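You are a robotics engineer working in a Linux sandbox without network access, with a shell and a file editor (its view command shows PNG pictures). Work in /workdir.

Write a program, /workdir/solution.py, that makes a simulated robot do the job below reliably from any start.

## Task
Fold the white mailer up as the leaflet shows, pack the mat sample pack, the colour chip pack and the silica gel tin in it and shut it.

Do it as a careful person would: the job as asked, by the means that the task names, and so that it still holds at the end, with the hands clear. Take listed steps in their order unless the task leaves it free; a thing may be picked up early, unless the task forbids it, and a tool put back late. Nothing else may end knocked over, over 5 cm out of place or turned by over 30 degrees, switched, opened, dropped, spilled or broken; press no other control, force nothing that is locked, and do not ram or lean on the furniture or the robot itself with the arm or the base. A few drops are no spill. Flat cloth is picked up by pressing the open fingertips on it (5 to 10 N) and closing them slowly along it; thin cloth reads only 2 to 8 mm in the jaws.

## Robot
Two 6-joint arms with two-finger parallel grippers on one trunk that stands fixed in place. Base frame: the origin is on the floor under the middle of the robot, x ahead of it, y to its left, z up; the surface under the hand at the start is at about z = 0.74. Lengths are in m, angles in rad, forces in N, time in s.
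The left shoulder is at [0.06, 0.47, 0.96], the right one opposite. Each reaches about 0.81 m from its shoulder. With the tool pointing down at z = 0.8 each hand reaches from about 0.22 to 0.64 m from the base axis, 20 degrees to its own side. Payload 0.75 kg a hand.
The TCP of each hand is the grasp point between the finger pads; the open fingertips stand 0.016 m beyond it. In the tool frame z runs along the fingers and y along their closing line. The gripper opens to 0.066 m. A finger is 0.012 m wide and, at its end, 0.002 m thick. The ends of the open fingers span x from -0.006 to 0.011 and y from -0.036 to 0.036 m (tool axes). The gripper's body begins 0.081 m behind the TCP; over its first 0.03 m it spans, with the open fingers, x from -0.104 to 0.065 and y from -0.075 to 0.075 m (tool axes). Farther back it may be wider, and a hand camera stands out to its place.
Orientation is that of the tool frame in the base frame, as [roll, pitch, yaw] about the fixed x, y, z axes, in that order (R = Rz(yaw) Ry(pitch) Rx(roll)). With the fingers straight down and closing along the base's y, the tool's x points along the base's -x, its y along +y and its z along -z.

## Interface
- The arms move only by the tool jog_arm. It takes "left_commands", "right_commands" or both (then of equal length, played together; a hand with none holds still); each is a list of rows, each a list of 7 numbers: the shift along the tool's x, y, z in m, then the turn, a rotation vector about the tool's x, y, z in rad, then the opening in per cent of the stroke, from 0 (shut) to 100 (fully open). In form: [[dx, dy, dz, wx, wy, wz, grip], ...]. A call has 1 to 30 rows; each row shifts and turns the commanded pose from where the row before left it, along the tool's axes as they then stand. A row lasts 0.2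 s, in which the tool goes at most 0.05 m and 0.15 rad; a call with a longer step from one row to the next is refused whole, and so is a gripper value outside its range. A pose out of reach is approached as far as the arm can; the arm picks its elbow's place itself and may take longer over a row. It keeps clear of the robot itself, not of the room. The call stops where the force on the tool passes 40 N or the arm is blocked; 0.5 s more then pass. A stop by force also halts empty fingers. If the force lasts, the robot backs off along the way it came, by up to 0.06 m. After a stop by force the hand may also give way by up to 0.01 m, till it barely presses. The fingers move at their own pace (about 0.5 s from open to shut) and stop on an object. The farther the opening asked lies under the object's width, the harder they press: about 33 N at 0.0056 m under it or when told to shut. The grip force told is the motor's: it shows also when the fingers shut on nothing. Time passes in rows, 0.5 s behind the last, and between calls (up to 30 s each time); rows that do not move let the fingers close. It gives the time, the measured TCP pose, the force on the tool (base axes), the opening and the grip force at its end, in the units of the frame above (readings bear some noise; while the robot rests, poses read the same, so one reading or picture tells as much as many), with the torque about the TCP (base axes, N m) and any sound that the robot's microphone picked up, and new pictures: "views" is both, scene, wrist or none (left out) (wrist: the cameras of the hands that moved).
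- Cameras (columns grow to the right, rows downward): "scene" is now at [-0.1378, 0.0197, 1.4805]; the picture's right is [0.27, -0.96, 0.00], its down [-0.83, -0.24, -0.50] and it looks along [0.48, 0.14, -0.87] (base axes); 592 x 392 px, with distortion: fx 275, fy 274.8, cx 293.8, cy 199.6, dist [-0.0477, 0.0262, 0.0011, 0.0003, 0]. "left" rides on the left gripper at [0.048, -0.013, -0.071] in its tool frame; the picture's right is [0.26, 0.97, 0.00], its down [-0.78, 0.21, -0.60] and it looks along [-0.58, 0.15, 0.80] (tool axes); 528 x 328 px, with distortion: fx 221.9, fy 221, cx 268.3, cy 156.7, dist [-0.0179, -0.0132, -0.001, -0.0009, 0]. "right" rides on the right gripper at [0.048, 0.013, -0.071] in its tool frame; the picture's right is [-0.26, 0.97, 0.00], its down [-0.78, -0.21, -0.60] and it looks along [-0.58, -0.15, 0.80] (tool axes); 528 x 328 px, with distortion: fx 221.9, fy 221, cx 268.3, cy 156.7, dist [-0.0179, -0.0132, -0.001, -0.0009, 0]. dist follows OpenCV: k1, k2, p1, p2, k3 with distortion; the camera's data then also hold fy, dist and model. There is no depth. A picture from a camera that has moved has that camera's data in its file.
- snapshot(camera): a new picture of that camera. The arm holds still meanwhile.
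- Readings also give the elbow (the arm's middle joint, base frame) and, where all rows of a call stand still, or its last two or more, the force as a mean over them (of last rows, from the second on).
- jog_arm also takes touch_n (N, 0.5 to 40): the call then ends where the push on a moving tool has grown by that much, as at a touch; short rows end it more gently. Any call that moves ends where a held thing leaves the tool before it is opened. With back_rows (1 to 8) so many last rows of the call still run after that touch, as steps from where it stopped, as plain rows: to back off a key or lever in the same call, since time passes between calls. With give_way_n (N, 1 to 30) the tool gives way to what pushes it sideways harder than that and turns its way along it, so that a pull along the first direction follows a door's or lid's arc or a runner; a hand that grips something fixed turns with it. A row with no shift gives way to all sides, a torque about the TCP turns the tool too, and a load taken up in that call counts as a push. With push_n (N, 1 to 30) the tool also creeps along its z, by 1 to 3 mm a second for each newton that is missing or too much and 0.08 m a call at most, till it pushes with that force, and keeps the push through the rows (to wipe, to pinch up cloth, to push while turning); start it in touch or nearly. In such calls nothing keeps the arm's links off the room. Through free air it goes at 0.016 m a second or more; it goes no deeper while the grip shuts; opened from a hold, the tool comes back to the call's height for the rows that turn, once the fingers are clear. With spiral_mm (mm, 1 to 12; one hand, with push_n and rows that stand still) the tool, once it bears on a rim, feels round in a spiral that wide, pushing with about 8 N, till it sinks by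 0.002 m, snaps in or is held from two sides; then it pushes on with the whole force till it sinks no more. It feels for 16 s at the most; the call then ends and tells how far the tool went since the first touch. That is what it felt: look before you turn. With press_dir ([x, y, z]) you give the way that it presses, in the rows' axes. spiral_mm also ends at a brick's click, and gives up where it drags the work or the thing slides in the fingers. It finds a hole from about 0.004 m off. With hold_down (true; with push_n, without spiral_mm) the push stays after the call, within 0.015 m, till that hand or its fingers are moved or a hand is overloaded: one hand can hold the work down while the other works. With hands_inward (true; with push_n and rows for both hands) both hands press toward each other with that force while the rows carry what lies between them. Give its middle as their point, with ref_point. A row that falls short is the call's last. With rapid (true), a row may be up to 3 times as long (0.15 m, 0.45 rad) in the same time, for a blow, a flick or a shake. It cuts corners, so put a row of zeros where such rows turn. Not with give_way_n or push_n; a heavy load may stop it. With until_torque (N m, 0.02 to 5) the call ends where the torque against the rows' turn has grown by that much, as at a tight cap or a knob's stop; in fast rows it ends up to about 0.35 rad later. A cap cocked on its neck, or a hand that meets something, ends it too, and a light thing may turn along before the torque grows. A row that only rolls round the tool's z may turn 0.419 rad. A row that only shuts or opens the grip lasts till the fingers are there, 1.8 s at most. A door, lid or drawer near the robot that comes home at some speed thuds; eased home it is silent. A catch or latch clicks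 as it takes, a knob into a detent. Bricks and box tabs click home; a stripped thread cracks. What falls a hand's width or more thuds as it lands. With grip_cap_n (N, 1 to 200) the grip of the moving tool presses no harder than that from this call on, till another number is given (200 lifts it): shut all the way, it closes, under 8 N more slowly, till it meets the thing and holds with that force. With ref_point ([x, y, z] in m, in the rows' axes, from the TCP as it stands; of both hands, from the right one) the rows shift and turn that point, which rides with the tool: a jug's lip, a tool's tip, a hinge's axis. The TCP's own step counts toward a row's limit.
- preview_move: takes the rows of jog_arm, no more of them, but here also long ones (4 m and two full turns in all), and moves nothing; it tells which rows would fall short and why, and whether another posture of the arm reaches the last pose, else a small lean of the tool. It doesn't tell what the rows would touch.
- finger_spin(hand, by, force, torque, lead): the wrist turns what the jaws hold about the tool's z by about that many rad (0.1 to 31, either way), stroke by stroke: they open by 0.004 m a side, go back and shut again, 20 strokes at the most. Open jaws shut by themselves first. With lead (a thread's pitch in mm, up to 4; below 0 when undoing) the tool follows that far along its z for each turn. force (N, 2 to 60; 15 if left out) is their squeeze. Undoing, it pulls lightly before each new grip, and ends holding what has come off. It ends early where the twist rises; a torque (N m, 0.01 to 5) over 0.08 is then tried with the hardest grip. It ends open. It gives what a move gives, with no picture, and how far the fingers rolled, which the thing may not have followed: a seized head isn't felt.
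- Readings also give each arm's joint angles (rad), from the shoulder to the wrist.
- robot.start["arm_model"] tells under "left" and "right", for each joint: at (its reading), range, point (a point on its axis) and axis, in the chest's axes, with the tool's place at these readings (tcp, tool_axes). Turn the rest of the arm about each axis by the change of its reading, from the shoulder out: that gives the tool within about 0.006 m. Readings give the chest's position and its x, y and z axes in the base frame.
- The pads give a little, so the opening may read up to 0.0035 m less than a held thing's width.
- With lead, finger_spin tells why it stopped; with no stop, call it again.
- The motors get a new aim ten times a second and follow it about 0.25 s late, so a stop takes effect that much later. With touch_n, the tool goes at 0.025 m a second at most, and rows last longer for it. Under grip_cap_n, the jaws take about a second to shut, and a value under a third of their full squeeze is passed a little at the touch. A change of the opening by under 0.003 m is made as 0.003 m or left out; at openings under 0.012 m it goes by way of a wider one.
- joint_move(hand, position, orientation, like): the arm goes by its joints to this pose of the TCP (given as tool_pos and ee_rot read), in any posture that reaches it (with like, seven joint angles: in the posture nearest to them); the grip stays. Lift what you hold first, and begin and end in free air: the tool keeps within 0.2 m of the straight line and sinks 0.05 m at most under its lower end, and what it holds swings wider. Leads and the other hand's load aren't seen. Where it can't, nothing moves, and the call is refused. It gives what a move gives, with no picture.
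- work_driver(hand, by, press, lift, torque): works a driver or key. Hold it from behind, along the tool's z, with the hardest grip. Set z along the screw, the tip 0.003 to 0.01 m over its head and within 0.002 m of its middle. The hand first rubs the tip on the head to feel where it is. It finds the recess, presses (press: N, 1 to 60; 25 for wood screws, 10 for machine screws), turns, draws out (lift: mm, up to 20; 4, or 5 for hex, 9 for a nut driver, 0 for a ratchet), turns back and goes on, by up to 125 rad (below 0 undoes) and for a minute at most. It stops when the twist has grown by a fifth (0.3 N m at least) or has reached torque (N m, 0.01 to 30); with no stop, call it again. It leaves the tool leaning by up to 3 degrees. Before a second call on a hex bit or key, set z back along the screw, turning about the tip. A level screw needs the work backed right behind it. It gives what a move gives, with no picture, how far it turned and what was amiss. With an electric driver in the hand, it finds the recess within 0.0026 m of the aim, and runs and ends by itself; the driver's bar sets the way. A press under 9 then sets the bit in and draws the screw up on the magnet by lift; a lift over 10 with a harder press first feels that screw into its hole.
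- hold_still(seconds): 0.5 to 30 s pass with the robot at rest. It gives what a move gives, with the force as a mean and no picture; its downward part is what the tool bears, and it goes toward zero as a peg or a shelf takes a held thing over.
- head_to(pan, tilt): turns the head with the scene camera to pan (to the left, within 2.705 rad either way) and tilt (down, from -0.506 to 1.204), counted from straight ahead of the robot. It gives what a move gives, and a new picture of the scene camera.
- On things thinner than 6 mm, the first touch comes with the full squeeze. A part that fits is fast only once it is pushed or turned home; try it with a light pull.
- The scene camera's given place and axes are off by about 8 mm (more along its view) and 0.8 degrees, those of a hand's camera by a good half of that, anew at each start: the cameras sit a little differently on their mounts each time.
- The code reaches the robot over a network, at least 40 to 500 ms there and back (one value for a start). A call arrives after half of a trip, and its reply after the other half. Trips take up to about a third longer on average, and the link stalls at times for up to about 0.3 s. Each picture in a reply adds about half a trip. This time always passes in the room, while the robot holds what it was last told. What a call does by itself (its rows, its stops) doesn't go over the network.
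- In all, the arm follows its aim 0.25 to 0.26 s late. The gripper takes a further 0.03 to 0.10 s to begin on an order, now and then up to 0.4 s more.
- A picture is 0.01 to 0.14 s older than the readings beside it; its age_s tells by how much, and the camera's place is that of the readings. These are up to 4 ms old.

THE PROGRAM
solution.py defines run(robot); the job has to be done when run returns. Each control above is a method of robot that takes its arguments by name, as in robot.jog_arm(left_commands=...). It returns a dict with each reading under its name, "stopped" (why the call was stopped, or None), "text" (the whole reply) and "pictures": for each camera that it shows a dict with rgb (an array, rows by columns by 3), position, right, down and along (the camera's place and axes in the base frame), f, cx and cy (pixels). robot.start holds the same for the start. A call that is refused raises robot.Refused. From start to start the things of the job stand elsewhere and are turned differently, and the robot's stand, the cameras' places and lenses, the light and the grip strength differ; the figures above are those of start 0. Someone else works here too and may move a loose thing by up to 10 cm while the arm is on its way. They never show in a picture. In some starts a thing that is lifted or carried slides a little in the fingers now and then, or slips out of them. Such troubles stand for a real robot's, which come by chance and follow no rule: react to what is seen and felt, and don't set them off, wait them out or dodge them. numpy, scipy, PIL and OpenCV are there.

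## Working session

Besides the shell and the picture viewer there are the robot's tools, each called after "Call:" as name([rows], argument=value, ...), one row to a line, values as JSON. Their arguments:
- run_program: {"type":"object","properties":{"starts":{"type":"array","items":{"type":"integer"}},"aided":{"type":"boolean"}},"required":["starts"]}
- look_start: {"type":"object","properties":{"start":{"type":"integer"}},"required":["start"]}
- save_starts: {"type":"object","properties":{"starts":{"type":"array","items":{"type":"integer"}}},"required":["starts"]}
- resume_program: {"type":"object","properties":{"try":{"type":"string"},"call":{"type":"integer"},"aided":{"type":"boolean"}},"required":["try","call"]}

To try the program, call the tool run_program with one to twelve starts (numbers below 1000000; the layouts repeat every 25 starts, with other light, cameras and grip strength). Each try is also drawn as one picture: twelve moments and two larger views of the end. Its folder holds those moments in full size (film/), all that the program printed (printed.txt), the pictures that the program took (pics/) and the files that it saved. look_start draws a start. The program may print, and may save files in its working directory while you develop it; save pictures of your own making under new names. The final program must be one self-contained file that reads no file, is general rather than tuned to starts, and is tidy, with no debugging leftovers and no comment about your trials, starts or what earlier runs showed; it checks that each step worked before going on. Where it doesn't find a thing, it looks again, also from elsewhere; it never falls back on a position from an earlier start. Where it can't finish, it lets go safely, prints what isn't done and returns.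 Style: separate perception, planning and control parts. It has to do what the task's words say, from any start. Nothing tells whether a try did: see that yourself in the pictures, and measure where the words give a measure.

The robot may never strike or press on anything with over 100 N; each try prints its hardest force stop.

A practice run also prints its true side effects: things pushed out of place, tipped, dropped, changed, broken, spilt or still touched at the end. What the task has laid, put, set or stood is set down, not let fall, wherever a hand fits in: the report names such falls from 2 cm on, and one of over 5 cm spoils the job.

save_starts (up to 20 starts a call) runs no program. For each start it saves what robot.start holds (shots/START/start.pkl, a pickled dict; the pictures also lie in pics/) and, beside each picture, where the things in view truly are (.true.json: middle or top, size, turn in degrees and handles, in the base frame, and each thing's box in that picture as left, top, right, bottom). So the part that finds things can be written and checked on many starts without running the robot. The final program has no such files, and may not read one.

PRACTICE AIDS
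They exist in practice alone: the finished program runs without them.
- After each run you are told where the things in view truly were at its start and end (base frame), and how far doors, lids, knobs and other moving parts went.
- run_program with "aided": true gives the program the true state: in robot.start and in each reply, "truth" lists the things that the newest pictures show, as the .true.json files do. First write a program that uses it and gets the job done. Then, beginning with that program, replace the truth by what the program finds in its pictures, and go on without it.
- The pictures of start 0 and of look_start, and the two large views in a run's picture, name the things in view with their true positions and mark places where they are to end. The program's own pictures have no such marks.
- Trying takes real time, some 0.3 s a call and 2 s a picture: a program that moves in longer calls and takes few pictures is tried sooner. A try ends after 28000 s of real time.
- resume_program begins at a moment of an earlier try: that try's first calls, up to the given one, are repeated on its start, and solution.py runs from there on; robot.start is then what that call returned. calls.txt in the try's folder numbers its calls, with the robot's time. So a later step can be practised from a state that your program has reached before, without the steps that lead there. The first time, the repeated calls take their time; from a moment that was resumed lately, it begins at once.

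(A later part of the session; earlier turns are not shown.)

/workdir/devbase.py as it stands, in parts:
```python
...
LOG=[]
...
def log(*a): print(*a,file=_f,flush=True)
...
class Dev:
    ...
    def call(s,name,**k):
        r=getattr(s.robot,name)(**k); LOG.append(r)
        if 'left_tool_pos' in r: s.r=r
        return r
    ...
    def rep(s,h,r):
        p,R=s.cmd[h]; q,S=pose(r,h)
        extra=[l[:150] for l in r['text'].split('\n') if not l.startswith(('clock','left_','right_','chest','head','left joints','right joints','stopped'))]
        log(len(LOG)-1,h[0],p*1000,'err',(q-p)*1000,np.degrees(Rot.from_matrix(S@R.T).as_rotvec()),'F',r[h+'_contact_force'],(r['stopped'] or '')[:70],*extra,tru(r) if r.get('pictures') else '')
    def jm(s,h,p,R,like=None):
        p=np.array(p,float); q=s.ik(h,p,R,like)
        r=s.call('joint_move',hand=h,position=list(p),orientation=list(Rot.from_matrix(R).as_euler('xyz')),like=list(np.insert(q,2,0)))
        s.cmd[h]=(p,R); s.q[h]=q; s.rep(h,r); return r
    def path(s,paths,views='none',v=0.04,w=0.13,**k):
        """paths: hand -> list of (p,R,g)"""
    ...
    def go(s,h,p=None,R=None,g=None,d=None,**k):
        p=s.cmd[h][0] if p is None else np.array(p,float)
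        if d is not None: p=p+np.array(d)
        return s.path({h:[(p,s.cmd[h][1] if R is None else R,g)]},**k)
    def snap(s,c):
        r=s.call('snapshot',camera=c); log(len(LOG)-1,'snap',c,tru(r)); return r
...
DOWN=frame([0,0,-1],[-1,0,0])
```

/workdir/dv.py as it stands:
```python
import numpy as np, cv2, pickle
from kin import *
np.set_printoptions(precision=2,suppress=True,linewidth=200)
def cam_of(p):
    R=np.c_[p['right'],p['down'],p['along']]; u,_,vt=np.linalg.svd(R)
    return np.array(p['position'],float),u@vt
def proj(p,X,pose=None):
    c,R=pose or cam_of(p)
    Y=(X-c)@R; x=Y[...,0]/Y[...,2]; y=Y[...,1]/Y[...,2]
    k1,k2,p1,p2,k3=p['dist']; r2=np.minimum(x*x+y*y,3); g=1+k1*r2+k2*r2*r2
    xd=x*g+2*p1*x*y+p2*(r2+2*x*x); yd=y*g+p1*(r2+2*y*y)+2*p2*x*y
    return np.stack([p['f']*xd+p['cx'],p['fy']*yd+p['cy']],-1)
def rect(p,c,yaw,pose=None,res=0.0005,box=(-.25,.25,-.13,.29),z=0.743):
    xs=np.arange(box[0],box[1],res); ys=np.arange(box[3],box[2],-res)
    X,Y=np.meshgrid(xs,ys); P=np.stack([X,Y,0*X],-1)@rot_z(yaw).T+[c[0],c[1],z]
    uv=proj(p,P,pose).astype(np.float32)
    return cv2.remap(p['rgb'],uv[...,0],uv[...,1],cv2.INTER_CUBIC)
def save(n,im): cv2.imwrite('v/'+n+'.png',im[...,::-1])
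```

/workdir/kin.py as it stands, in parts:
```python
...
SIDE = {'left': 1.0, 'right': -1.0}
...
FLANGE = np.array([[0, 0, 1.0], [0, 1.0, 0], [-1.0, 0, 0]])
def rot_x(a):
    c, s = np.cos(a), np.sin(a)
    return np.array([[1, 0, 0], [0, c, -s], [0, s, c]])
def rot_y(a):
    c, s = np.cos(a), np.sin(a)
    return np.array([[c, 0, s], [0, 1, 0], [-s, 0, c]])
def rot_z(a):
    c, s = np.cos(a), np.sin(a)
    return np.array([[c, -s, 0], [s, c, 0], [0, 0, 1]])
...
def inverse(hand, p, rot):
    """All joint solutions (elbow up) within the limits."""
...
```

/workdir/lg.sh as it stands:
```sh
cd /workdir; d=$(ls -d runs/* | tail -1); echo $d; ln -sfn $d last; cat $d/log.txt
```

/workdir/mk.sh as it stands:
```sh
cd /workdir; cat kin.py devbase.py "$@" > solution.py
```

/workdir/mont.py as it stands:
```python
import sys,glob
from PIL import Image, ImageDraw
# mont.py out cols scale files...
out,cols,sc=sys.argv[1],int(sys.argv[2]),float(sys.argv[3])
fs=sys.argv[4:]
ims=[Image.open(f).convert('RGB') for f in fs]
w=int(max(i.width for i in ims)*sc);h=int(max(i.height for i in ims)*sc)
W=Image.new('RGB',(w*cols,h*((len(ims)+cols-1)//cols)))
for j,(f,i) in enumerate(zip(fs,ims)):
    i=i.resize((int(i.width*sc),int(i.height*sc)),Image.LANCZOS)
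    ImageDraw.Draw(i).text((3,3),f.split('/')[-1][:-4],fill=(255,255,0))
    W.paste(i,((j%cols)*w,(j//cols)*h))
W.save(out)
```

View /workdir/v/a.png

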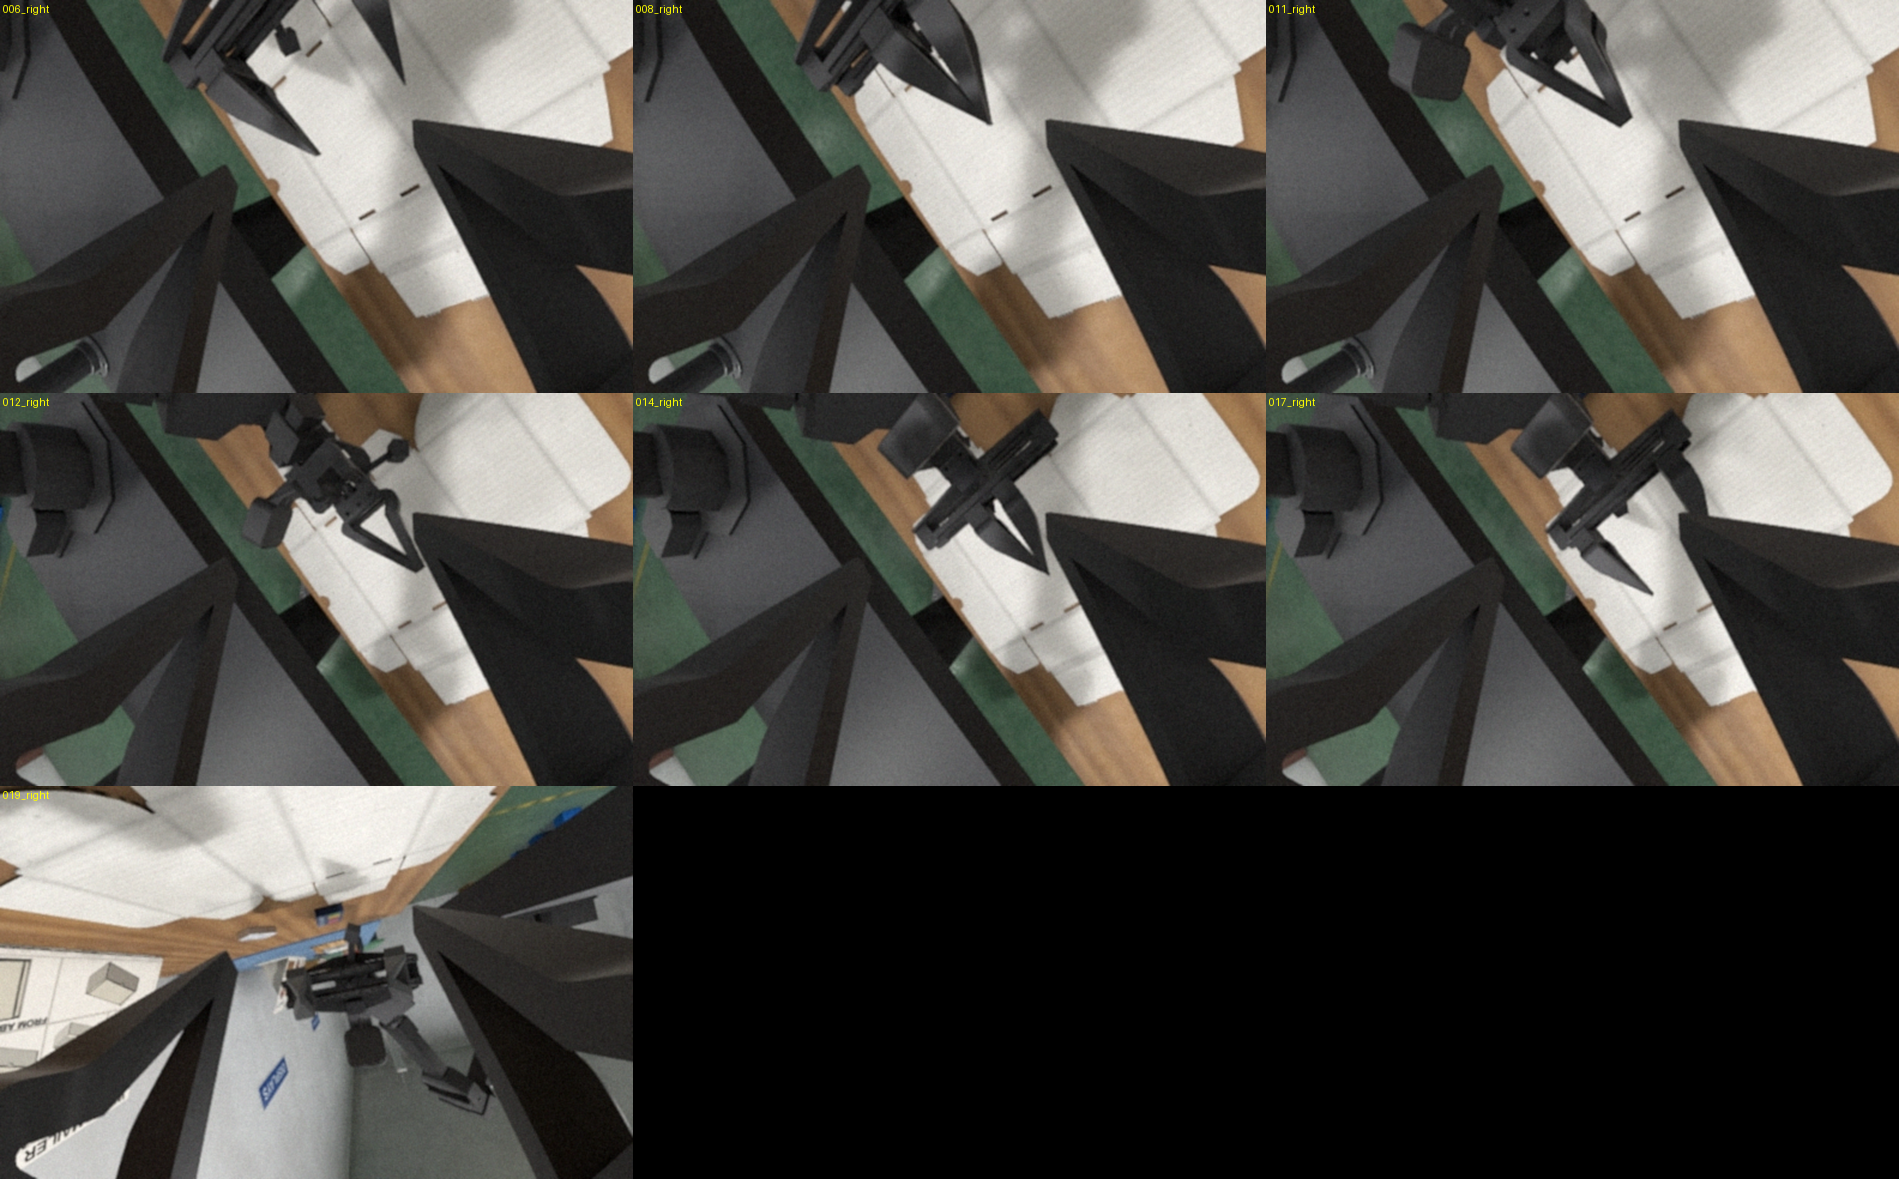

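```bash
cd /workdir; cat > t.py <<'EOF'
from dv import *
L=pickle.load(open('runs/005_start7/log.pkl','rb'))
out=[]
for i,j,ax in [(7,6,1),(9,8,0),(10,10,0),(12,11,1),(14,13,1)]:
    p=L[i]['pictures']['right']; r=L[j]; P=np.array(r['left_tool_pos']);S=Rot.from_euler('xyz',r['left_ee_rot']).as_matrix()
    a,z=np.meshgrid(np.arange(-.12,.10,.0006),np.arange(-.2,.04,.0006))
    X=P+a[...,None]*S[:,ax]+z[...,None]*S[:,2]
    uv=proj(p,X).astype(np.float32); im=cv2.remap(p['rgb'],uv[...,0],uv[...,1],cv2.INTER_CUBIC)
    im=(255*(im/255.)**0.55).astype(np.uint8)
    for x in range(-120,100,20):
        for y in range(-200,40,20): cv2.circle(im,(int((x+120)/.6),int((y+200)/.6)),3 if x==0 and y==0 else 1,(255,0,0),-1)
    out.append(im)
save('a',cv2.resize(np.vstack([np.hstack(out[:3]),np.hstack(out[3:]+[0*im])]),None,fx=1.4,fy=1.4))
EOF
python3 t.py
```

```text
(no output)
```

View /workdir/v/a.png

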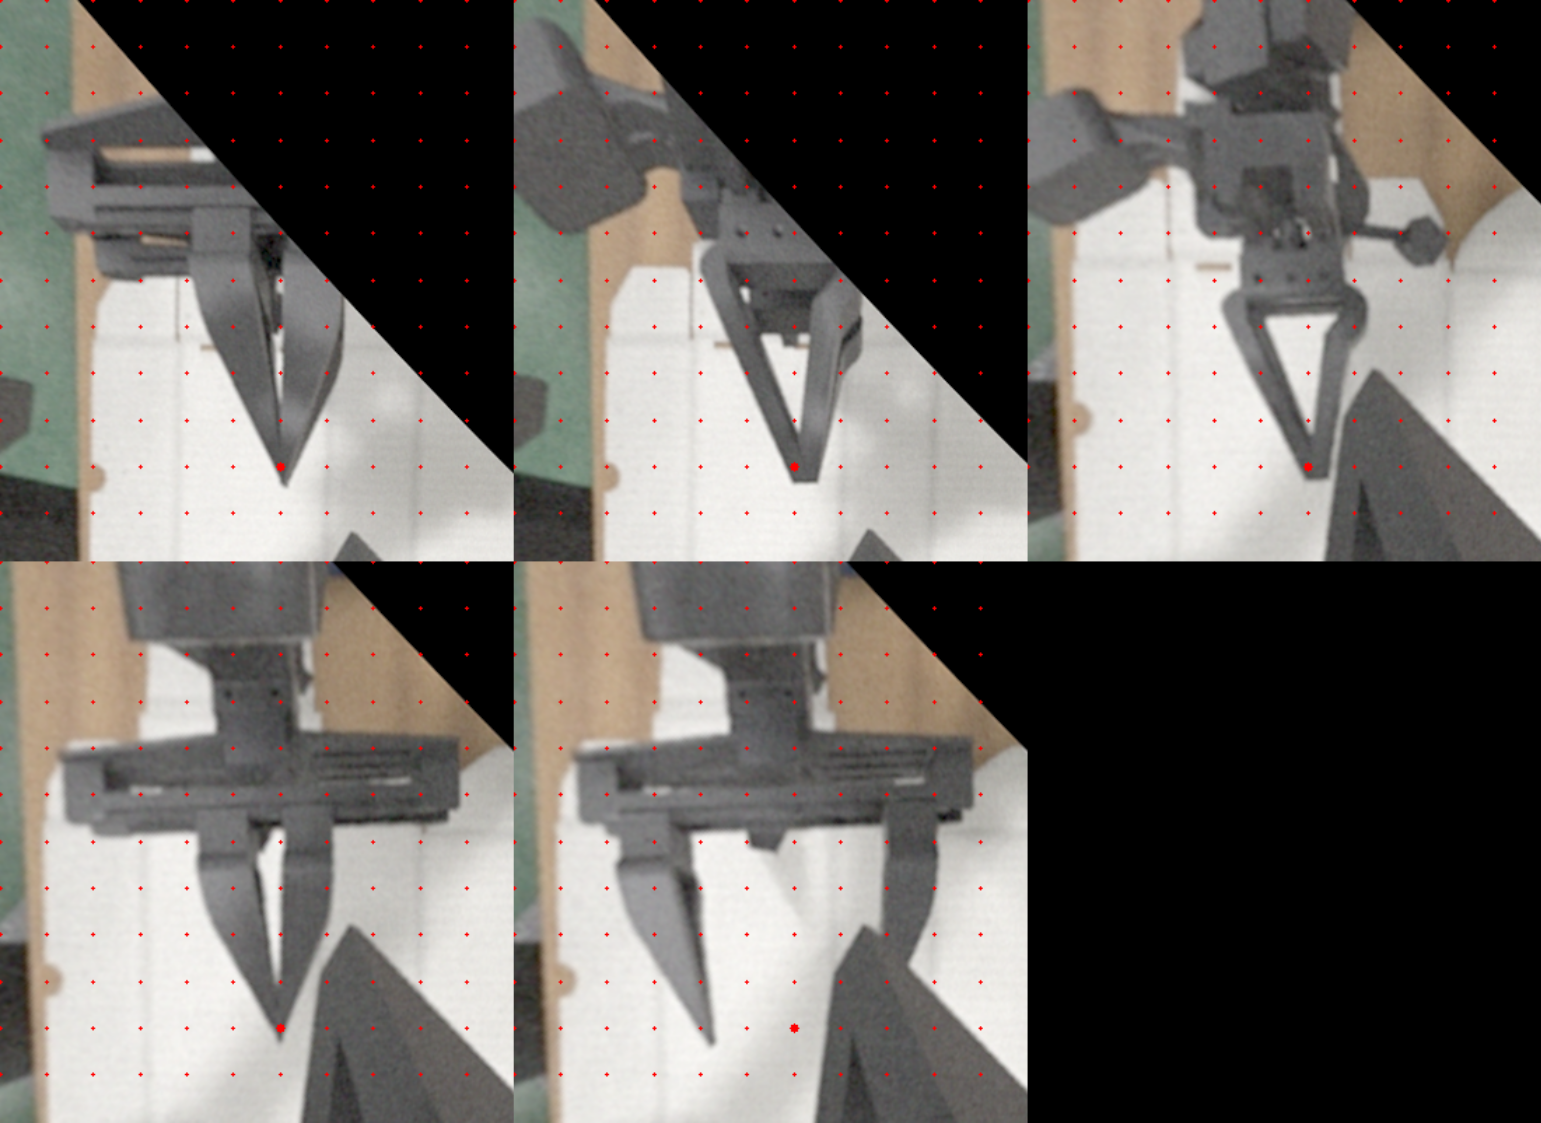

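```bash
cd /workdir
cat >> devbase.py <<'EOF'
class Box:
    def __init__(s,r):
        t=[t for t in r['truth'] if t['name']=='white mailer'][0]
        s.o=np.array([t['centre'][0],t['centre'][1],0.74]); s.R=rot_z(np.radians(t['yaw']))
    def p(s,x,y,z): return s.o+s.R@np.array([x,y,z])/1000
    def F(s,az,el,roll=0):
        """tool pointing to azimuth az (box frame), el below horizon; roll 0: tool x down, +-90: y vertical"""
        return s.R@rot_z(np.radians(az))@rot_y(np.radians(el))@rot_x(np.radians(roll))@FLANGE
    def at(s,xyz,R,g=0,f=0):
        return (s.p(*xyz)-R@np.array([0.0025,f*(0.00033*g+0.001),0.016]),R,g)
EOF
cat > exp.py <<'EOF'
def exp(D):
    B=Box(D.r); go=D.go
    D.call('head_to',pan=0,tilt=1.0)
    Rl=B.F(0,60,0)
    D.jm('left',*B.at((-40,0,80),Rl)[:2])
    D.path({'left':[B.at((-40,0,10),Rl)]})
    for z in (0,-10,-20): D.path({'left':[B.at((-40,0,z),Rl)]},v=0.01)
    Rr=B.F(180,33,-90); log(Rr)
    f=-np.sign(Rr[2,1])
    D.jm('right',*B.at((245,0,60),Rr,100,f)[:2])
    for z in (15,5,0,-5,-10,-15): D.path({'right':[B.at((245,0,z),Rr,100,f)]},v=0.01)
    D.snap('right')
    for x in (230,220,210,200,190): D.path({'right':[B.at((x,0,-12),Rr,100,f)]},v=0.005,views='both')
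    for x,z in ((190,10),(185,25),(170,45),(150,60)): D.path({'right':[B.at((x,0,z),Rr,100,f)]},v=0.005,views='both')
    for x,z in ((200,50),(260,50)): D.path({'right':[B.at((x,0,z),Rr,100,f)]},v=0.005,views='both')
EOF
sh mk.sh exp.py
```

```text
(no output)
```

Call:
run_program(starts=[7], aided=true)

```text
start 7: the program ran to its end; ended at 38 s after 25 calls; force stops 3, the hardest at 40 N; side effects: none; picture: runs/006_start7/film.png
truly, at the start (base frame, m): white mailer middle [0.354, 0.041, 0.741], turned -92.0 degrees; mat sample pack middle [0.621, -0.254, 0.748], turned 118.0 degrees; white mailer inside top [0.358, 0.041, 0.743], turned -92.0 degrees; colour chip pack middle [0.417, 0.331, 0.748], turned -97.0 degrees; silica gel tin middle [0.554, 0.305, 0.748], turned -56.0 degrees; white mailer left inner wall middle [0.36, 0.237, 0.741], turned to 0.0 degrees (shut 90.0, open 0.0); white mailer right front ear middle [0.269, -0.075, 0.741], turned to -0.0 degrees (shut 90.0, open 0.0); white mailer right outer wall middle [0.351, -0.088, 0.741], turned to -0.0 degrees (shut 90.0, open 0.0); white mailer left wall top middle [0.359, 0.204, 0.741], turned to 0.0 degrees (shut 90.0, open 0.0); white mailer right wall top middle [0.35, -0.122, 0.741], turned to 0.0 degrees (shut 90.0, open 0.0); white mailer right inner wall middle [0.349, -0.155, 0.741], turned to 0.0 degrees (shut 90.0, open 0.0); white mailer front wall middle [0.272, 0.043, 0.741], turned to -0.0 degrees (shut 90.0, open 0.0); white mailer left back ear middle [0.439, 0.156, 0.741], turned to 0.0 degrees (shut 90.0, open 0.0); white mailer left outer wall middle [0.358, 0.17, 0.741], turned to -0.0 degrees (shut 90.0, open 0.0); white mailer left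 lid wing middle [0.522, 0.145, 0.741], turned to 0.0 degrees (shut 90.0, open 0.0); white mailer right back ear middle [0.433, -0.079, 0.741], turned to 0.0 degrees (shut 90.0, open 0.0)
truly, at the end (base frame, m): white mailer middle [0.37, 0.09, 0.742], turned -97.0 degrees; mat sample pack middle [0.621, -0.254, 0.748], turned 118.0 degrees; white mailer inside top [0.374, 0.089, 0.743], turned -97.0 degrees; colour chip pack middle [0.423, 0.363, 0.748], turned -94.0 degrees; silica gel tin middle [0.554, 0.305, 0.748], turned -56.0 degrees; white mailer front wall middle [0.288, 0.1, 0.742], turned to 0.2 degrees (shut 90.0, open 0.0); white mailer back wall middle [0.453, 0.079, 0.741], turned to -0.0 degrees (shut 90.0, open 0.0); white mailer right outer wall middle [0.354, -0.038, 0.742], turned to 0.1 degrees (shut 90.0, open 0.0); white mailer right inner wall middle [0.345, -0.105, 0.742], turned to -0.1 degrees (shut 90.0, open 0.0); white mailer right front ear middle [0.274, -0.017, 0.742], turned to 0.1 degrees (shut 90.0, open 0.0); white mailer right back ear middle [0.436, -0.038, 0.742], turned to 0.0 degrees (shut 90.0, open 0.0); white mailer left outer wall middle [0.387, 0.217, 0.742], turned to 0.2 degrees (shut 90.0, open 0.0); white mailer right wall top middle [0.349, -0.072, 0.742], turned to -0.0 degrees (shut 90.0, open 0.0); white mailer left front ear middle [0.305, 0.217, 0.742], turned to 0.0 degrees (shut 90.0, open 0.0); white mailer left back ear middle [0.466, 0.196, 0.742], turned to 0.0 degrees (shut 90.0, open 0.0); white mailer lid middle [0.533, 0.068, 0.741], turned to 0.0 degrees (shut 90.0, open 0.0)
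truly, parts that move: white mailer left inner wall turns from 90 (shut) to 0 (open) degrees: 0 at the start, 0 to 0 on the way, -0 at the end; white mailer right front ear turns from 90 (shut) to 0 (open) degrees: -0 at the start, -0 to 0.2 on the way, 0.1 at the end; white mailer right outer wall turns from 90 (shut) to 0 (open) degrees: -0 at the start, -0 to 0.4 on the way, 0.1 at the end; white mailer left wall top turns from 90 (shut) to 0 (open) degrees: 0 at the start, 0 to 0.1 on the way, 0.1 at the end; white mailer right wall top turns from 90 (shut) to 0 (open) degrees: 0 at the start, -0.3 to 0 on the way, -0 at the end; white mailer right inner wall turns from 90 (shut) to 0 (open) degrees: 0 at the start, -0.3 to 0 on the way, -0.1 at the end; white mailer front wall turns from 90 (shut) to 0 (open) degrees: -0 at the start, -0 to 0.2 on the way, 0.2 at the end; white mailer left back ear turns from 90 (shut) to 0 (open) degrees: 0 at the start, 0 to 0 on the way, 0 at the end
```

```bash
sh /workdir/lg.sh; cd /workdir; python3 mont.py v/a.png 4 0.85 $(ls last/pics/*_right.png | tail -n +2)
```

```text
runs/006_start7
2 l [355.6  86.8 835.1] err [-0.3  1.3 -2.7] [ 0.5  0.2 -0.2] F [-0.2, -0.7, 1.6]  
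3 l [355.6  86.8 765.1] err [-0.3  0.6 -3.9] [ 0.2  0.1 -0.4] F [0.0, 1.0, 3.2]  
4 l [355.6  86.8 755.1] err [ 0.9 -1.5  5.9] [-0.6 -0.2 -0.1] F [-4.4, 5.9, 18.3]  
5 l [355.6  86.8 761.5] err [ 3.8 -5.9  0. ] [-1.8 -0.9 -0. ] F [0.6, -1.5, -0.1] stopped in row 1 (left hand): the force on the tool passed its limit a stops so far: 1, the hardest at 40 N 
6 l [355.6  86.8 761.1] err [  8.3 -11.5   0. ] [-3.5 -1.5  0.3] F [0.7, -1.5, 3.8] stopped in row 3 (left hand): the force on the tool passed its limit a stops so far: 2, the hardest at 40 N 
[[ 1.  -0.   0. ]
 [-0.  -0.5  0.8]
 [-0.  -0.8 -0.5]]
7 r [ 343.1 -198.7  837.2] err [-2.2 -0.  -5.4] [-0.3  0.3  0.7] F [2.1, 0.2, -1.1]  stops so far: 2, the hardest at 40 N 
8 r [ 343.1 -198.7  792.2] err [-5.9 -2.3 -3.5] [-0.6  0.6  0.3] F [-2.3, -0.7, 1.6]  stops so far: 2, the hardest at 40 N 
9 r [ 343.1 -198.7  782.2] err [-6.  -2.4 -2.6] [-0.6  0.7  0.2] F [-4.4, -2.8, 4.5]  stops so far: 2, the hardest at 40 N 
10 r [ 343.1 -198.7  777.2] err [-5.4 -2.8  1.5] [ 0.2  0.7 -0. ] F [-6.9, -7.3, 16.8]  stops so far: 2, the hardest at 40 N 
11 r [ 343.1 -198.7  772.2] err [-3.2 -1.6  5.9] [ 0.8  0.5 -0. ] F [-8.5, -9.1, 23.8]  stops so far: 2, the hardest at 40 N 
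12 r [ 343.1 -198.7  767.2] err [-1.6  0.1 10.7] [ 1.4  0.4 -0.1] F [-10.6, -10.8, 30.8]  stops so far: 2, the hardest at 40 N 
13 r [ 343.1 -198.7  777.1] err [-0.3 -0.5  0. ] [ 2.   0.4 -0.1] F [-1.3, -1.7, 7.8] stopped in row 1 (right hand): the force on the tool passed its limit  stops so far: 3, the hardest at 40 N 
14 snap right box [0.367, 0.035, 0.741] -91.0 tilt 0
15 r [ 343.7 -183.7  765.2] err [ 4.3  2.7 11.3] [ 3.2 -1.2 -0.1] F [-1.6, -0.7, 17.0]  stops so far: 3, the hardest at 40 N box [0.366, 0.05, 0.741] -94.0 tilt 0
16 r [ 344.  -173.7  765.2] err [ 4.   2.1 11.2] [ 3.1 -1.4  0.1] F [-2.4, -1.3, 15.0]  stops so far: 3, the hardest at 40 N box [0.367, 0.06, 0.741] -96.0 tilt 0
17 r [ 344.4 -163.7  765.2] err [ 5.3  0.9 11.2] [ 3.1 -1.3 -0.1] F [-2.2, -1.0, 14.3]  stops so far: 3, the hardest at 40 N box [0.368, 0.068, 0.741] -96.0 tilt 0
18 r [ 344.7 -153.7  765.2] err [ 5.5 -0.2 11.4] [ 3.  -1.2 -0.3] F [-2.4, -3.3, 14.8]  stops so far: 3, the hardest at 40 N box [0.369, 0.077, 0.741] -97.0 tilt 0
19 r [ 345.  -143.7  765.2] err [ 6.   0.9 11.2] [ 3.1 -1.3 -0.1] F [-1.9, -1.0, 15.0]  stops so far: 3, the hardest at 40 N box [0.37, 0.088, 0.741] -97.0 tilt 0
20 r [ 345.  -143.7  787.2] err [-0.1 -0.3 -6.3] [1.4 0.8 0.1] F [2.8, 1.1, -3.6]  stops so far: 3, the hardest at 40 N box [0.37, 0.09, 0.742] -97.0 tilt 0
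21 r [ 345.2 -138.7  802.2] err [ 1.  -2.  -6.3] [ 1.3  0.8 -0.2] F [1.6, 1.0, -3.0]  stops so far: 3, the hardest at 40 N box [0.37, 0.09, 0.742] -97.0 tilt 0
22 r [ 345.7 -123.7  822.2] err [-4.3 -5.4 -8.5] [ 0.9  1.5 -0.1] F [-0.3, -0.5, -2.4]  stops so far: 3, the hardest at 40 N box [0.37, 0.09, 0.742] -97.0 tilt 0
23 r [ 346.4 -103.7  837.2] err [ -4.   -7.7 -10.3] [ 0.7  1.4 -0.1] F [-0.3, -0.7, -1.7]  stops so far: 3, the hardest at 40 N box [0.37, 0.09, 0.742] -97.0 tilt 0
24 r [ 344.7 -153.7  827.2] err [ 0.3 -1.1 -5.2] [ 1.2  0.8 -0.2] F [2.7, 1.4, -2.3]  stops so far: 3, the hardest at 40 N box [0.37, 0.09, 0.742] -97.0 tilt 0
25 r [ 342.6 -213.7  827.2] err [ 0.7 -0.  -5.2] [ 1.4  0.9 -0.2] F [3.2, 1.1, -2.8]  stops so far: 3, the hardest at 40 N box [0.37, 0.09, 0.742] -97.0 tilt 0
time 26.324084520339966
```

View /workdir/v/a.png

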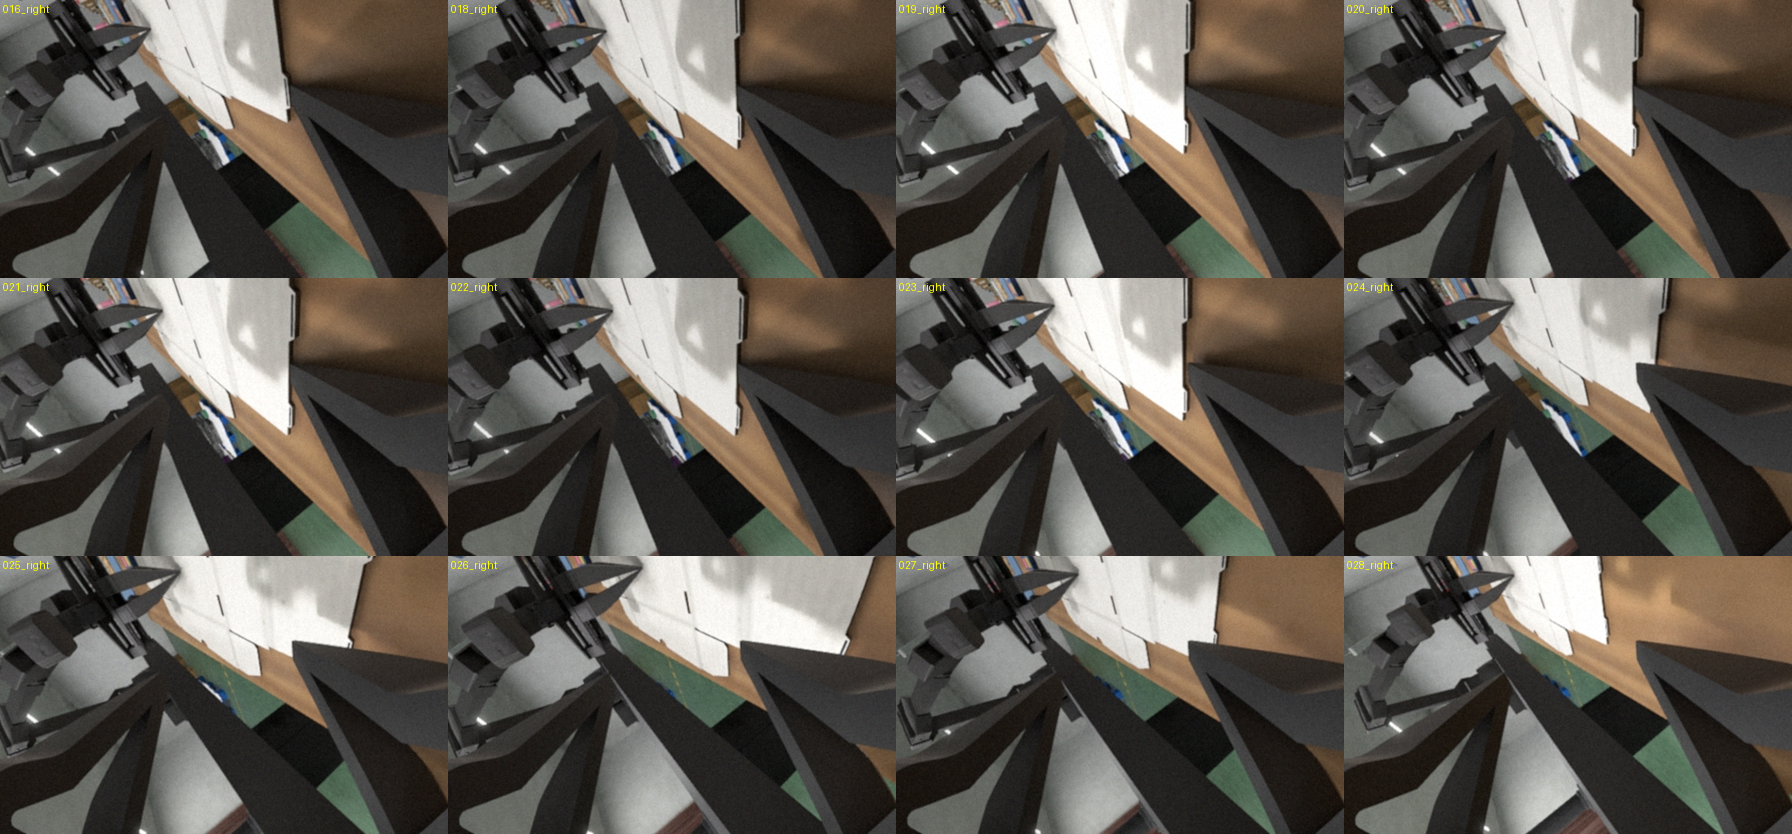

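```bash
cd /workdir; sed -i "s/'right joints','stopped'))/'right joints','stopped','stops so'))/" devbase.py; cat > exp.py <<'EOF'
def exp(D):
    B=Box(D.r); go=D.go
    D.call('head_to',pan=0,tilt=1.0)
    Rl=B.F(0,65,0)
    D.jm('left',*B.at((-40,0,80),Rl)[:2])
    D.path({'left':[B.at((-40,0,15),Rl)]})
    D.path({'left':[B.at((-40,0,-10),Rl)]},touch_n=4,v=0.002)
    r=D.call('jog_arm',left_commands=[[0]*7]*8,push_n=15,hold_down=True,press_dir=list(Rl.T@[0,0,-1])); D.rep('left',r)
    Rr=B.F(180,33,-90)
    f=-np.sign(Rr[2,1])
    D.jm('right',*B.at((240,0,60),Rr,100,f)[:2])
    D.path({'right':[B.at((240,0,15),Rr,100,f)]})
    D.path({'right':[B.at((240,0,-10),Rr,100,f)]},touch_n=3,v=0.002)
    D.snap('right')
    u=B.R[:,0]
    for x in range(6): go('right',d=-u*0.005,v=0.002,views='both'); log('   L',D.r['left_tool_pos'],D.r['left_contact_force'])
    for x in range(6): go('right',d=-u*0.003*x+[0,0,0.01],v=0.002,views='both')
    for x in range(2): go('right',d=u*0.04,v=0.01,views='both')
EOF
sh mk.sh exp.py
```

```text
(no output)
```

Call:
run_program(starts=[7], aided=true)

```text
start 7: the program ran to its end; ended at 40 s after 23 calls; force stops 0; side effects: sm box is still touched; picture: runs/007_start7/film.png
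truly, at the start (base frame, m): white mailer middle [0.354, 0.041, 0.741], turned -92.0 degrees; mat sample pack middle [0.621, -0.254, 0.748], turned 118.0 degrees; white mailer inside top [0.358, 0.041, 0.743], turned -92.0 degrees; colour chip pack middle [0.417, 0.331, 0.748], turned -97.0 degrees; silica gel tin middle [0.554, 0.305, 0.748], turned -56.0 degrees; white mailer left inner wall middle [0.36, 0.237, 0.741], turned to 0.0 degrees (shut 90.0, open 0.0); white mailer right front ear middle [0.269, -0.075, 0.741], turned to -0.0 degrees (shut 90.0, open 0.0); white mailer right outer wall middle [0.351, -0.088, 0.741], turned to -0.0 degrees (shut 90.0, open 0.0); white mailer left wall top middle [0.359, 0.204, 0.741], turned to 0.0 degrees (shut 90.0, open 0.0); white mailer right wall top middle [0.35, -0.122, 0.741], turned to 0.0 degrees (shut 90.0, open 0.0); white mailer right inner wall middle [0.349, -0.155, 0.741], turned to 0.0 degrees (shut 90.0, open 0.0); white mailer front wall middle [0.272, 0.043, 0.741], turned to -0.0 degrees (shut 90.0, open 0.0); white mailer left back ear middle [0.439, 0.156, 0.741], turned to 0.0 degrees (shut 90.0, open 0.0); white mailer left outer wall middle [0.358, 0.17, 0.741], turned to -0.0 degrees (shut 90.0, open 0.0); white mailer left lid wing middle [0.522, 0.145, 0.741], turned to 0.0 degrees (shut 90.0, open 0.0); white mailer right back ear middle [0.433, -0.079, 0.741], turned to 0.0 degrees (shut 90.0, open 0.0)
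truly, at the end (base frame, m): white mailer middle [0.363, 0.049, 0.741], turned -92.0 degrees; mat sample pack middle [0.621, -0.254, 0.748], turned 118.0 degrees; white mailer inside top [0.367, 0.049, 0.743], turned -92.0 degrees; colour chip pack middle [0.417, 0.331, 0.748], turned -97.0 degrees; silica gel tin middle [0.554, 0.305, 0.748], turned -56.0 degrees; white mailer back wall middle [0.446, 0.046, 0.742], turned to 0.0 degrees (shut 90.0, open 0.0); white mailer right inner wall middle [0.357, -0.141, 0.759], turned to 35.2 degrees (shut 90.0, open 0.0); white mailer left outer wall middle [0.368, 0.178, 0.741], turned to 0.0 degrees (shut 90.0, open 0.0); white mailer front wall middle [0.281, 0.052, 0.742], turned to 0.1 degrees (shut 90.0, open 0.0); white mailer left back ear middle [0.449, 0.164, 0.742], turned to 0.1 degrees (shut 90.0, open 0.0); white mailer left front ear middle [0.286, 0.17, 0.742], turned to 0.1 degrees (shut 90.0, open 0.0); white mailer right wall top middle [0.358, -0.114, 0.742], turned to 0.7 degrees (shut 90.0, open 0.0); white mailer left wall top middle [0.369, 0.212, 0.742], turned to -0.0 degrees (shut 90.0, open 0.0); white mailer right outer wall middle [0.359, -0.08, 0.742], turned to 0.0 degrees (shut 90.0, open 0.0); white mailer left inner wall middle [0.37, 0.245, 0.742], turned to -0.0 degrees (shut 90.0, open 0.0); white mailer right front ear middle [0.278, -0.066, 0.742], turned to 0.0 degrees (shut 90.0, open 0.0)
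truly, parts that move: white mailer left inner wall turns from 90 (shut) to 0 (open) degrees: 0 at the start, 0 to 0 on the way, -0 at the end; white mailer right front ear turns from 90 (shut) to 0 (open) degrees: -0 at the start, -0 to -0 on the way, 0 at the end; white mailer right outer wall turns from 90 (shut) to 0 (open) degrees: -0 at the start, -0.1 to 0.2 on the way, 0 at the end; white mailer left wall top turns from 90 (shut) to 0 (open) degrees: 0 at the start, 0 to 0 on the way, -0 at the end; white mailer right wall top turns from 90 (shut) to 0 (open) degrees: 0 at the start, -0.1 to 11 on the way, 0.7 at the end; white mailer right inner wall turns from 90 (shut) to 0 (open) degrees: 0 at the start, -0.1 to 72.6 on the way, 35.2 at the end; white mailer front wall turns from 90 (shut) to 0 (open) degrees: -0 at the start, -0 to 0.1 on the way, 0.1 at the end; white mailer left back ear turns from 90 (shut) to 0 (open) degrees: 0 at the start, 0 to 0.1 on the way, 0.1 at the end
```

```bash
sh /workdir/lg.sh; cd /workdir; python3 mont.py v/a.png 4 0.85 $(ls last/pics/*_right.png | tail -n +2 | head -12)
```

```text
runs/007_start7
2 l [355.6  85.5 835.6] err [-0.5  2.  -2.1] [ 0.7  0.4 -0. ] F [-0.2, -0.7, 1.6]  
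3 l [355.6  85.5 770.6] err [-0.1  0.7 -4.2] [ 0.6  0.5 -0.4] F [0.5, -0.1, 1.1]  
4 l [355.6  85.5 760.9] err [-0.1  0.1  0. ] [ 0.3  0.4 -0.2] F [0.3, -1.1, 1.5] stopped in row 6 (left hand): the force on the tool changed by as much 
5 l [355.6  85.5 760.9] err [ 3.  -4.2 -0.3] [-0.8 -0.4  0.1] F [-4.1, 3.3, 15.1]  
6 r [ 343.3 -193.7  837.2] err [-2.   0.1 -4.7] [-0.3  0.   0.6] F [1.1, 0.5, -2.0]  
7 r [ 343.3 -193.7  792.2] err [-6.5 -2.6 -4.3] [-0.9  0.7  0.4] F [-2.4, -1.4, 1.2]  
8 r [ 343.3 -193.7  777.5] err [-5.3 -2.5  0. ] [-0.4  0.8  0.2] F [-2.7, -2.9, 4.9] stopped in row 8 (right hand): the force on the tool changed by as muc 
9 snap right box [0.357, 0.037, 0.741] -91.0 tilt 0
10 r [ 343.5 -188.7  777.5] err [-5.  -7.1  0. ] [-0.5  1.4 -0.3] F [-3.6, -7.5, 8.6]  box [0.357, 0.037, 0.741] -91.0 tilt 0
   L [0.3588, 0.0811, 0.7606] [-5.3, 5.4, 17.1]
11 r [ 343.7 -183.7  777.5] err [ -0.3 -10.3   0.2] [-0.8  0.8 -0.8] F [-1.9, -7.0, 3.7]  box [0.357, 0.037, 0.741] -91.0 tilt 0
   L [0.3588, 0.0811, 0.7606] [-4.7, 5.7, 16.6]
12 r [ 343.8 -178.7  777.5] err [  2.7 -12.4   0. ] [-1.   0.4 -1.3] F [0.1, -6.3, 3.0]  box [0.357, 0.037, 0.741] -92.0 tilt 0
   L [0.3588, 0.0811, 0.7606] [-4.9, 5.6, 17.5]
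13 r [ 344.  -173.7  777.5] err [  4.4 -16.9   0.2] [-0.9  0.9 -2. ] F [-3.5, -12.5, 8.2]  box [0.357, 0.037, 0.741] -92.0 tilt 0
   L [0.359, 0.0813, 0.7606] [-4.5, 6.7, 17.1]
14 r [ 344.2 -168.7  777.5] err [  8.1 -19.3   0.2] [-0.9  0.7 -2.4] F [-3.7, -14.1, 8.2]  box [0.358, 0.04, 0.741] -92.0 tilt 0
   L [0.3601, 0.0829, 0.7605] [-4.5, 7.4, 17.1]
15 r [ 344.4 -163.7  777.5] err [  9.6 -21.1   0.2] [-1.1  0.6 -2.6] F [-2.5, -14.9, 7.5]  box [0.36, 0.043, 0.741] -92.0 tilt 0
   L [0.3613, 0.0841, 0.7606] [-3.3, 6.0, 16.5]
16 r [ 344.4 -163.7  787.5] err [  8.3 -20.4  -9.6] [-1.7  1.3 -2.7] F [3.0, -11.7, -3.2]  box [0.36, 0.043, 0.741] -92.0 tilt 0
17 r [ 344.5 -160.7  797.5] err [  8.7 -20.8 -10. ] [-1.8  1.9 -3. ] F [1.4, -12.8, -1.9]  box [0.361, 0.044, 0.741] -92.0 tilt 0 RI=4 RT=4
18 r [ 344.7 -154.7  807.5] err [  9.3 -24.  -10.8] [-1.9  2.1 -3.2] F [-1.4, -14.7, 0.2]  box [0.361, 0.045, 0.741] -92.0 tilt 0 RI=9 RT=7
19 r [ 345.  -145.7  817.5] err [ 10.  -26.5  -8.4] [-1.8  2.1 -3.6] F [-2.5, -18.6, 5.4]  box [0.362, 0.046, 0.741] -92.0 tilt 0 RI=18 RT=11
20 r [ 345.4 -133.7  827.5] err [ 11.5 -14.9   2.4] [-0.3  0.6 -2.4] F [-1.7, -9.9, 11.0]  box [0.363, 0.05, 0.741] -92.0 tilt 0 RI=55 RT=3
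21 r [ 345.9 -118.7  837.5] err [  9.2 -11.3   0.7] [-0.5 -0.1 -1.4] F [3.1, -2.5, 4.8]  box [0.363, 0.05, 0.741] -92.0 tilt 0 RI=73 RT=5
22 r [ 344.5 -158.7  837.5] err [-1.5 -0.5 -5. ] [-1.   1.1  0. ] F [1.7, 0.6, -2.8]  box [0.363, 0.05, 0.741] -92.0 tilt 0 RI=35 RT=1
23 r [ 343.1 -198.7  837.5] err [-1.9  0.2 -3.3] [-0.7  1.   0. ] F [2.7, 1.3, -2.7]  box [0.363, 0.049, 0.741] -92.0 tilt 0 RI=35 RT=1
time 27.89335012435913
```

```bash
cd /workdir
cat > exp.py <<'EOF'
def exp(D):
    B=Box(D.r); go=D.go; rng=np.random.default_rng(int(B.o[0]*1000))
    go('left',[0.3,0.42,1.0],DOWN); go('right',[0.3,-0.42,1.0],DOWN)
    for pt in ((0,1.0),(0.3,0.9),(-0.3,1.1),(0,0.8)): D.call('head_to',pan=pt[0],tilt=pt[1])
    CM=[]
    for h in SIDE:
        n=0; s=SIDE[h]
        look=np.array([-0.58,0.15*s,0.8]); cam=np.array([0.048,-0.013*s,-0.071])
        while n<40:
            R=rot_z(-s*rng.uniform(-0.3,3.0))@rot_y(np.radians(rng.uniform(35,90)))@rot_x(rng.uniform(-np.pi,np.pi))@FLANGE
            d=R@look
            if d[2]>-0.6: continue
            p=B.p(rng.uniform(-80,80),rng.uniform(-20,100),0)-d*rng.uniform(0.19,0.30)-R@cam
            if p[2]<0.82 or (p+R@[-0.104,0,-0.081])[2]<0.81 or (p-R[:,2]*0.15)[0]<0.25: continue
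            c=[q for q in inverse(h,p,R) if q[4]>0.3 and q[2]>0.5 and abs(q[3])<2 and abs(q[5])<2.95]
            if not c: continue
            try: D.jm(h,p,R,c[0])
            except D.robot.Refused as e: log('refused',str(e)[:100]); continue
            CM.append((len(LOG)-1,h,D.cmd[h]))
            for k in range(2):
                for tr in range(20):
                    dp=rng.normal(size=3)*0.012; R2=Rot.from_rotvec(rng.normal(size=3)*0.05).as_matrix()@R
                    if any(abs(q-c[0]).max()<0.25 for q in inverse(h,p+dp,R2)): break
                go(h,p+dp,R2,v=0.01,views='wrist' if k else 'none'); CM.append((len(LOG)-1,h,D.cmd[h]))
            n+=1
        D.jm(h,[0.3,0.42*s,1.0],DOWN,np.array([0.3,-0.3,2.1,0,1.3,0.3]))
    pickle.dump(CM,open('cm.pkl','wb'))
EOF
sh mk.sh exp.py
```

```text
(no output)
```

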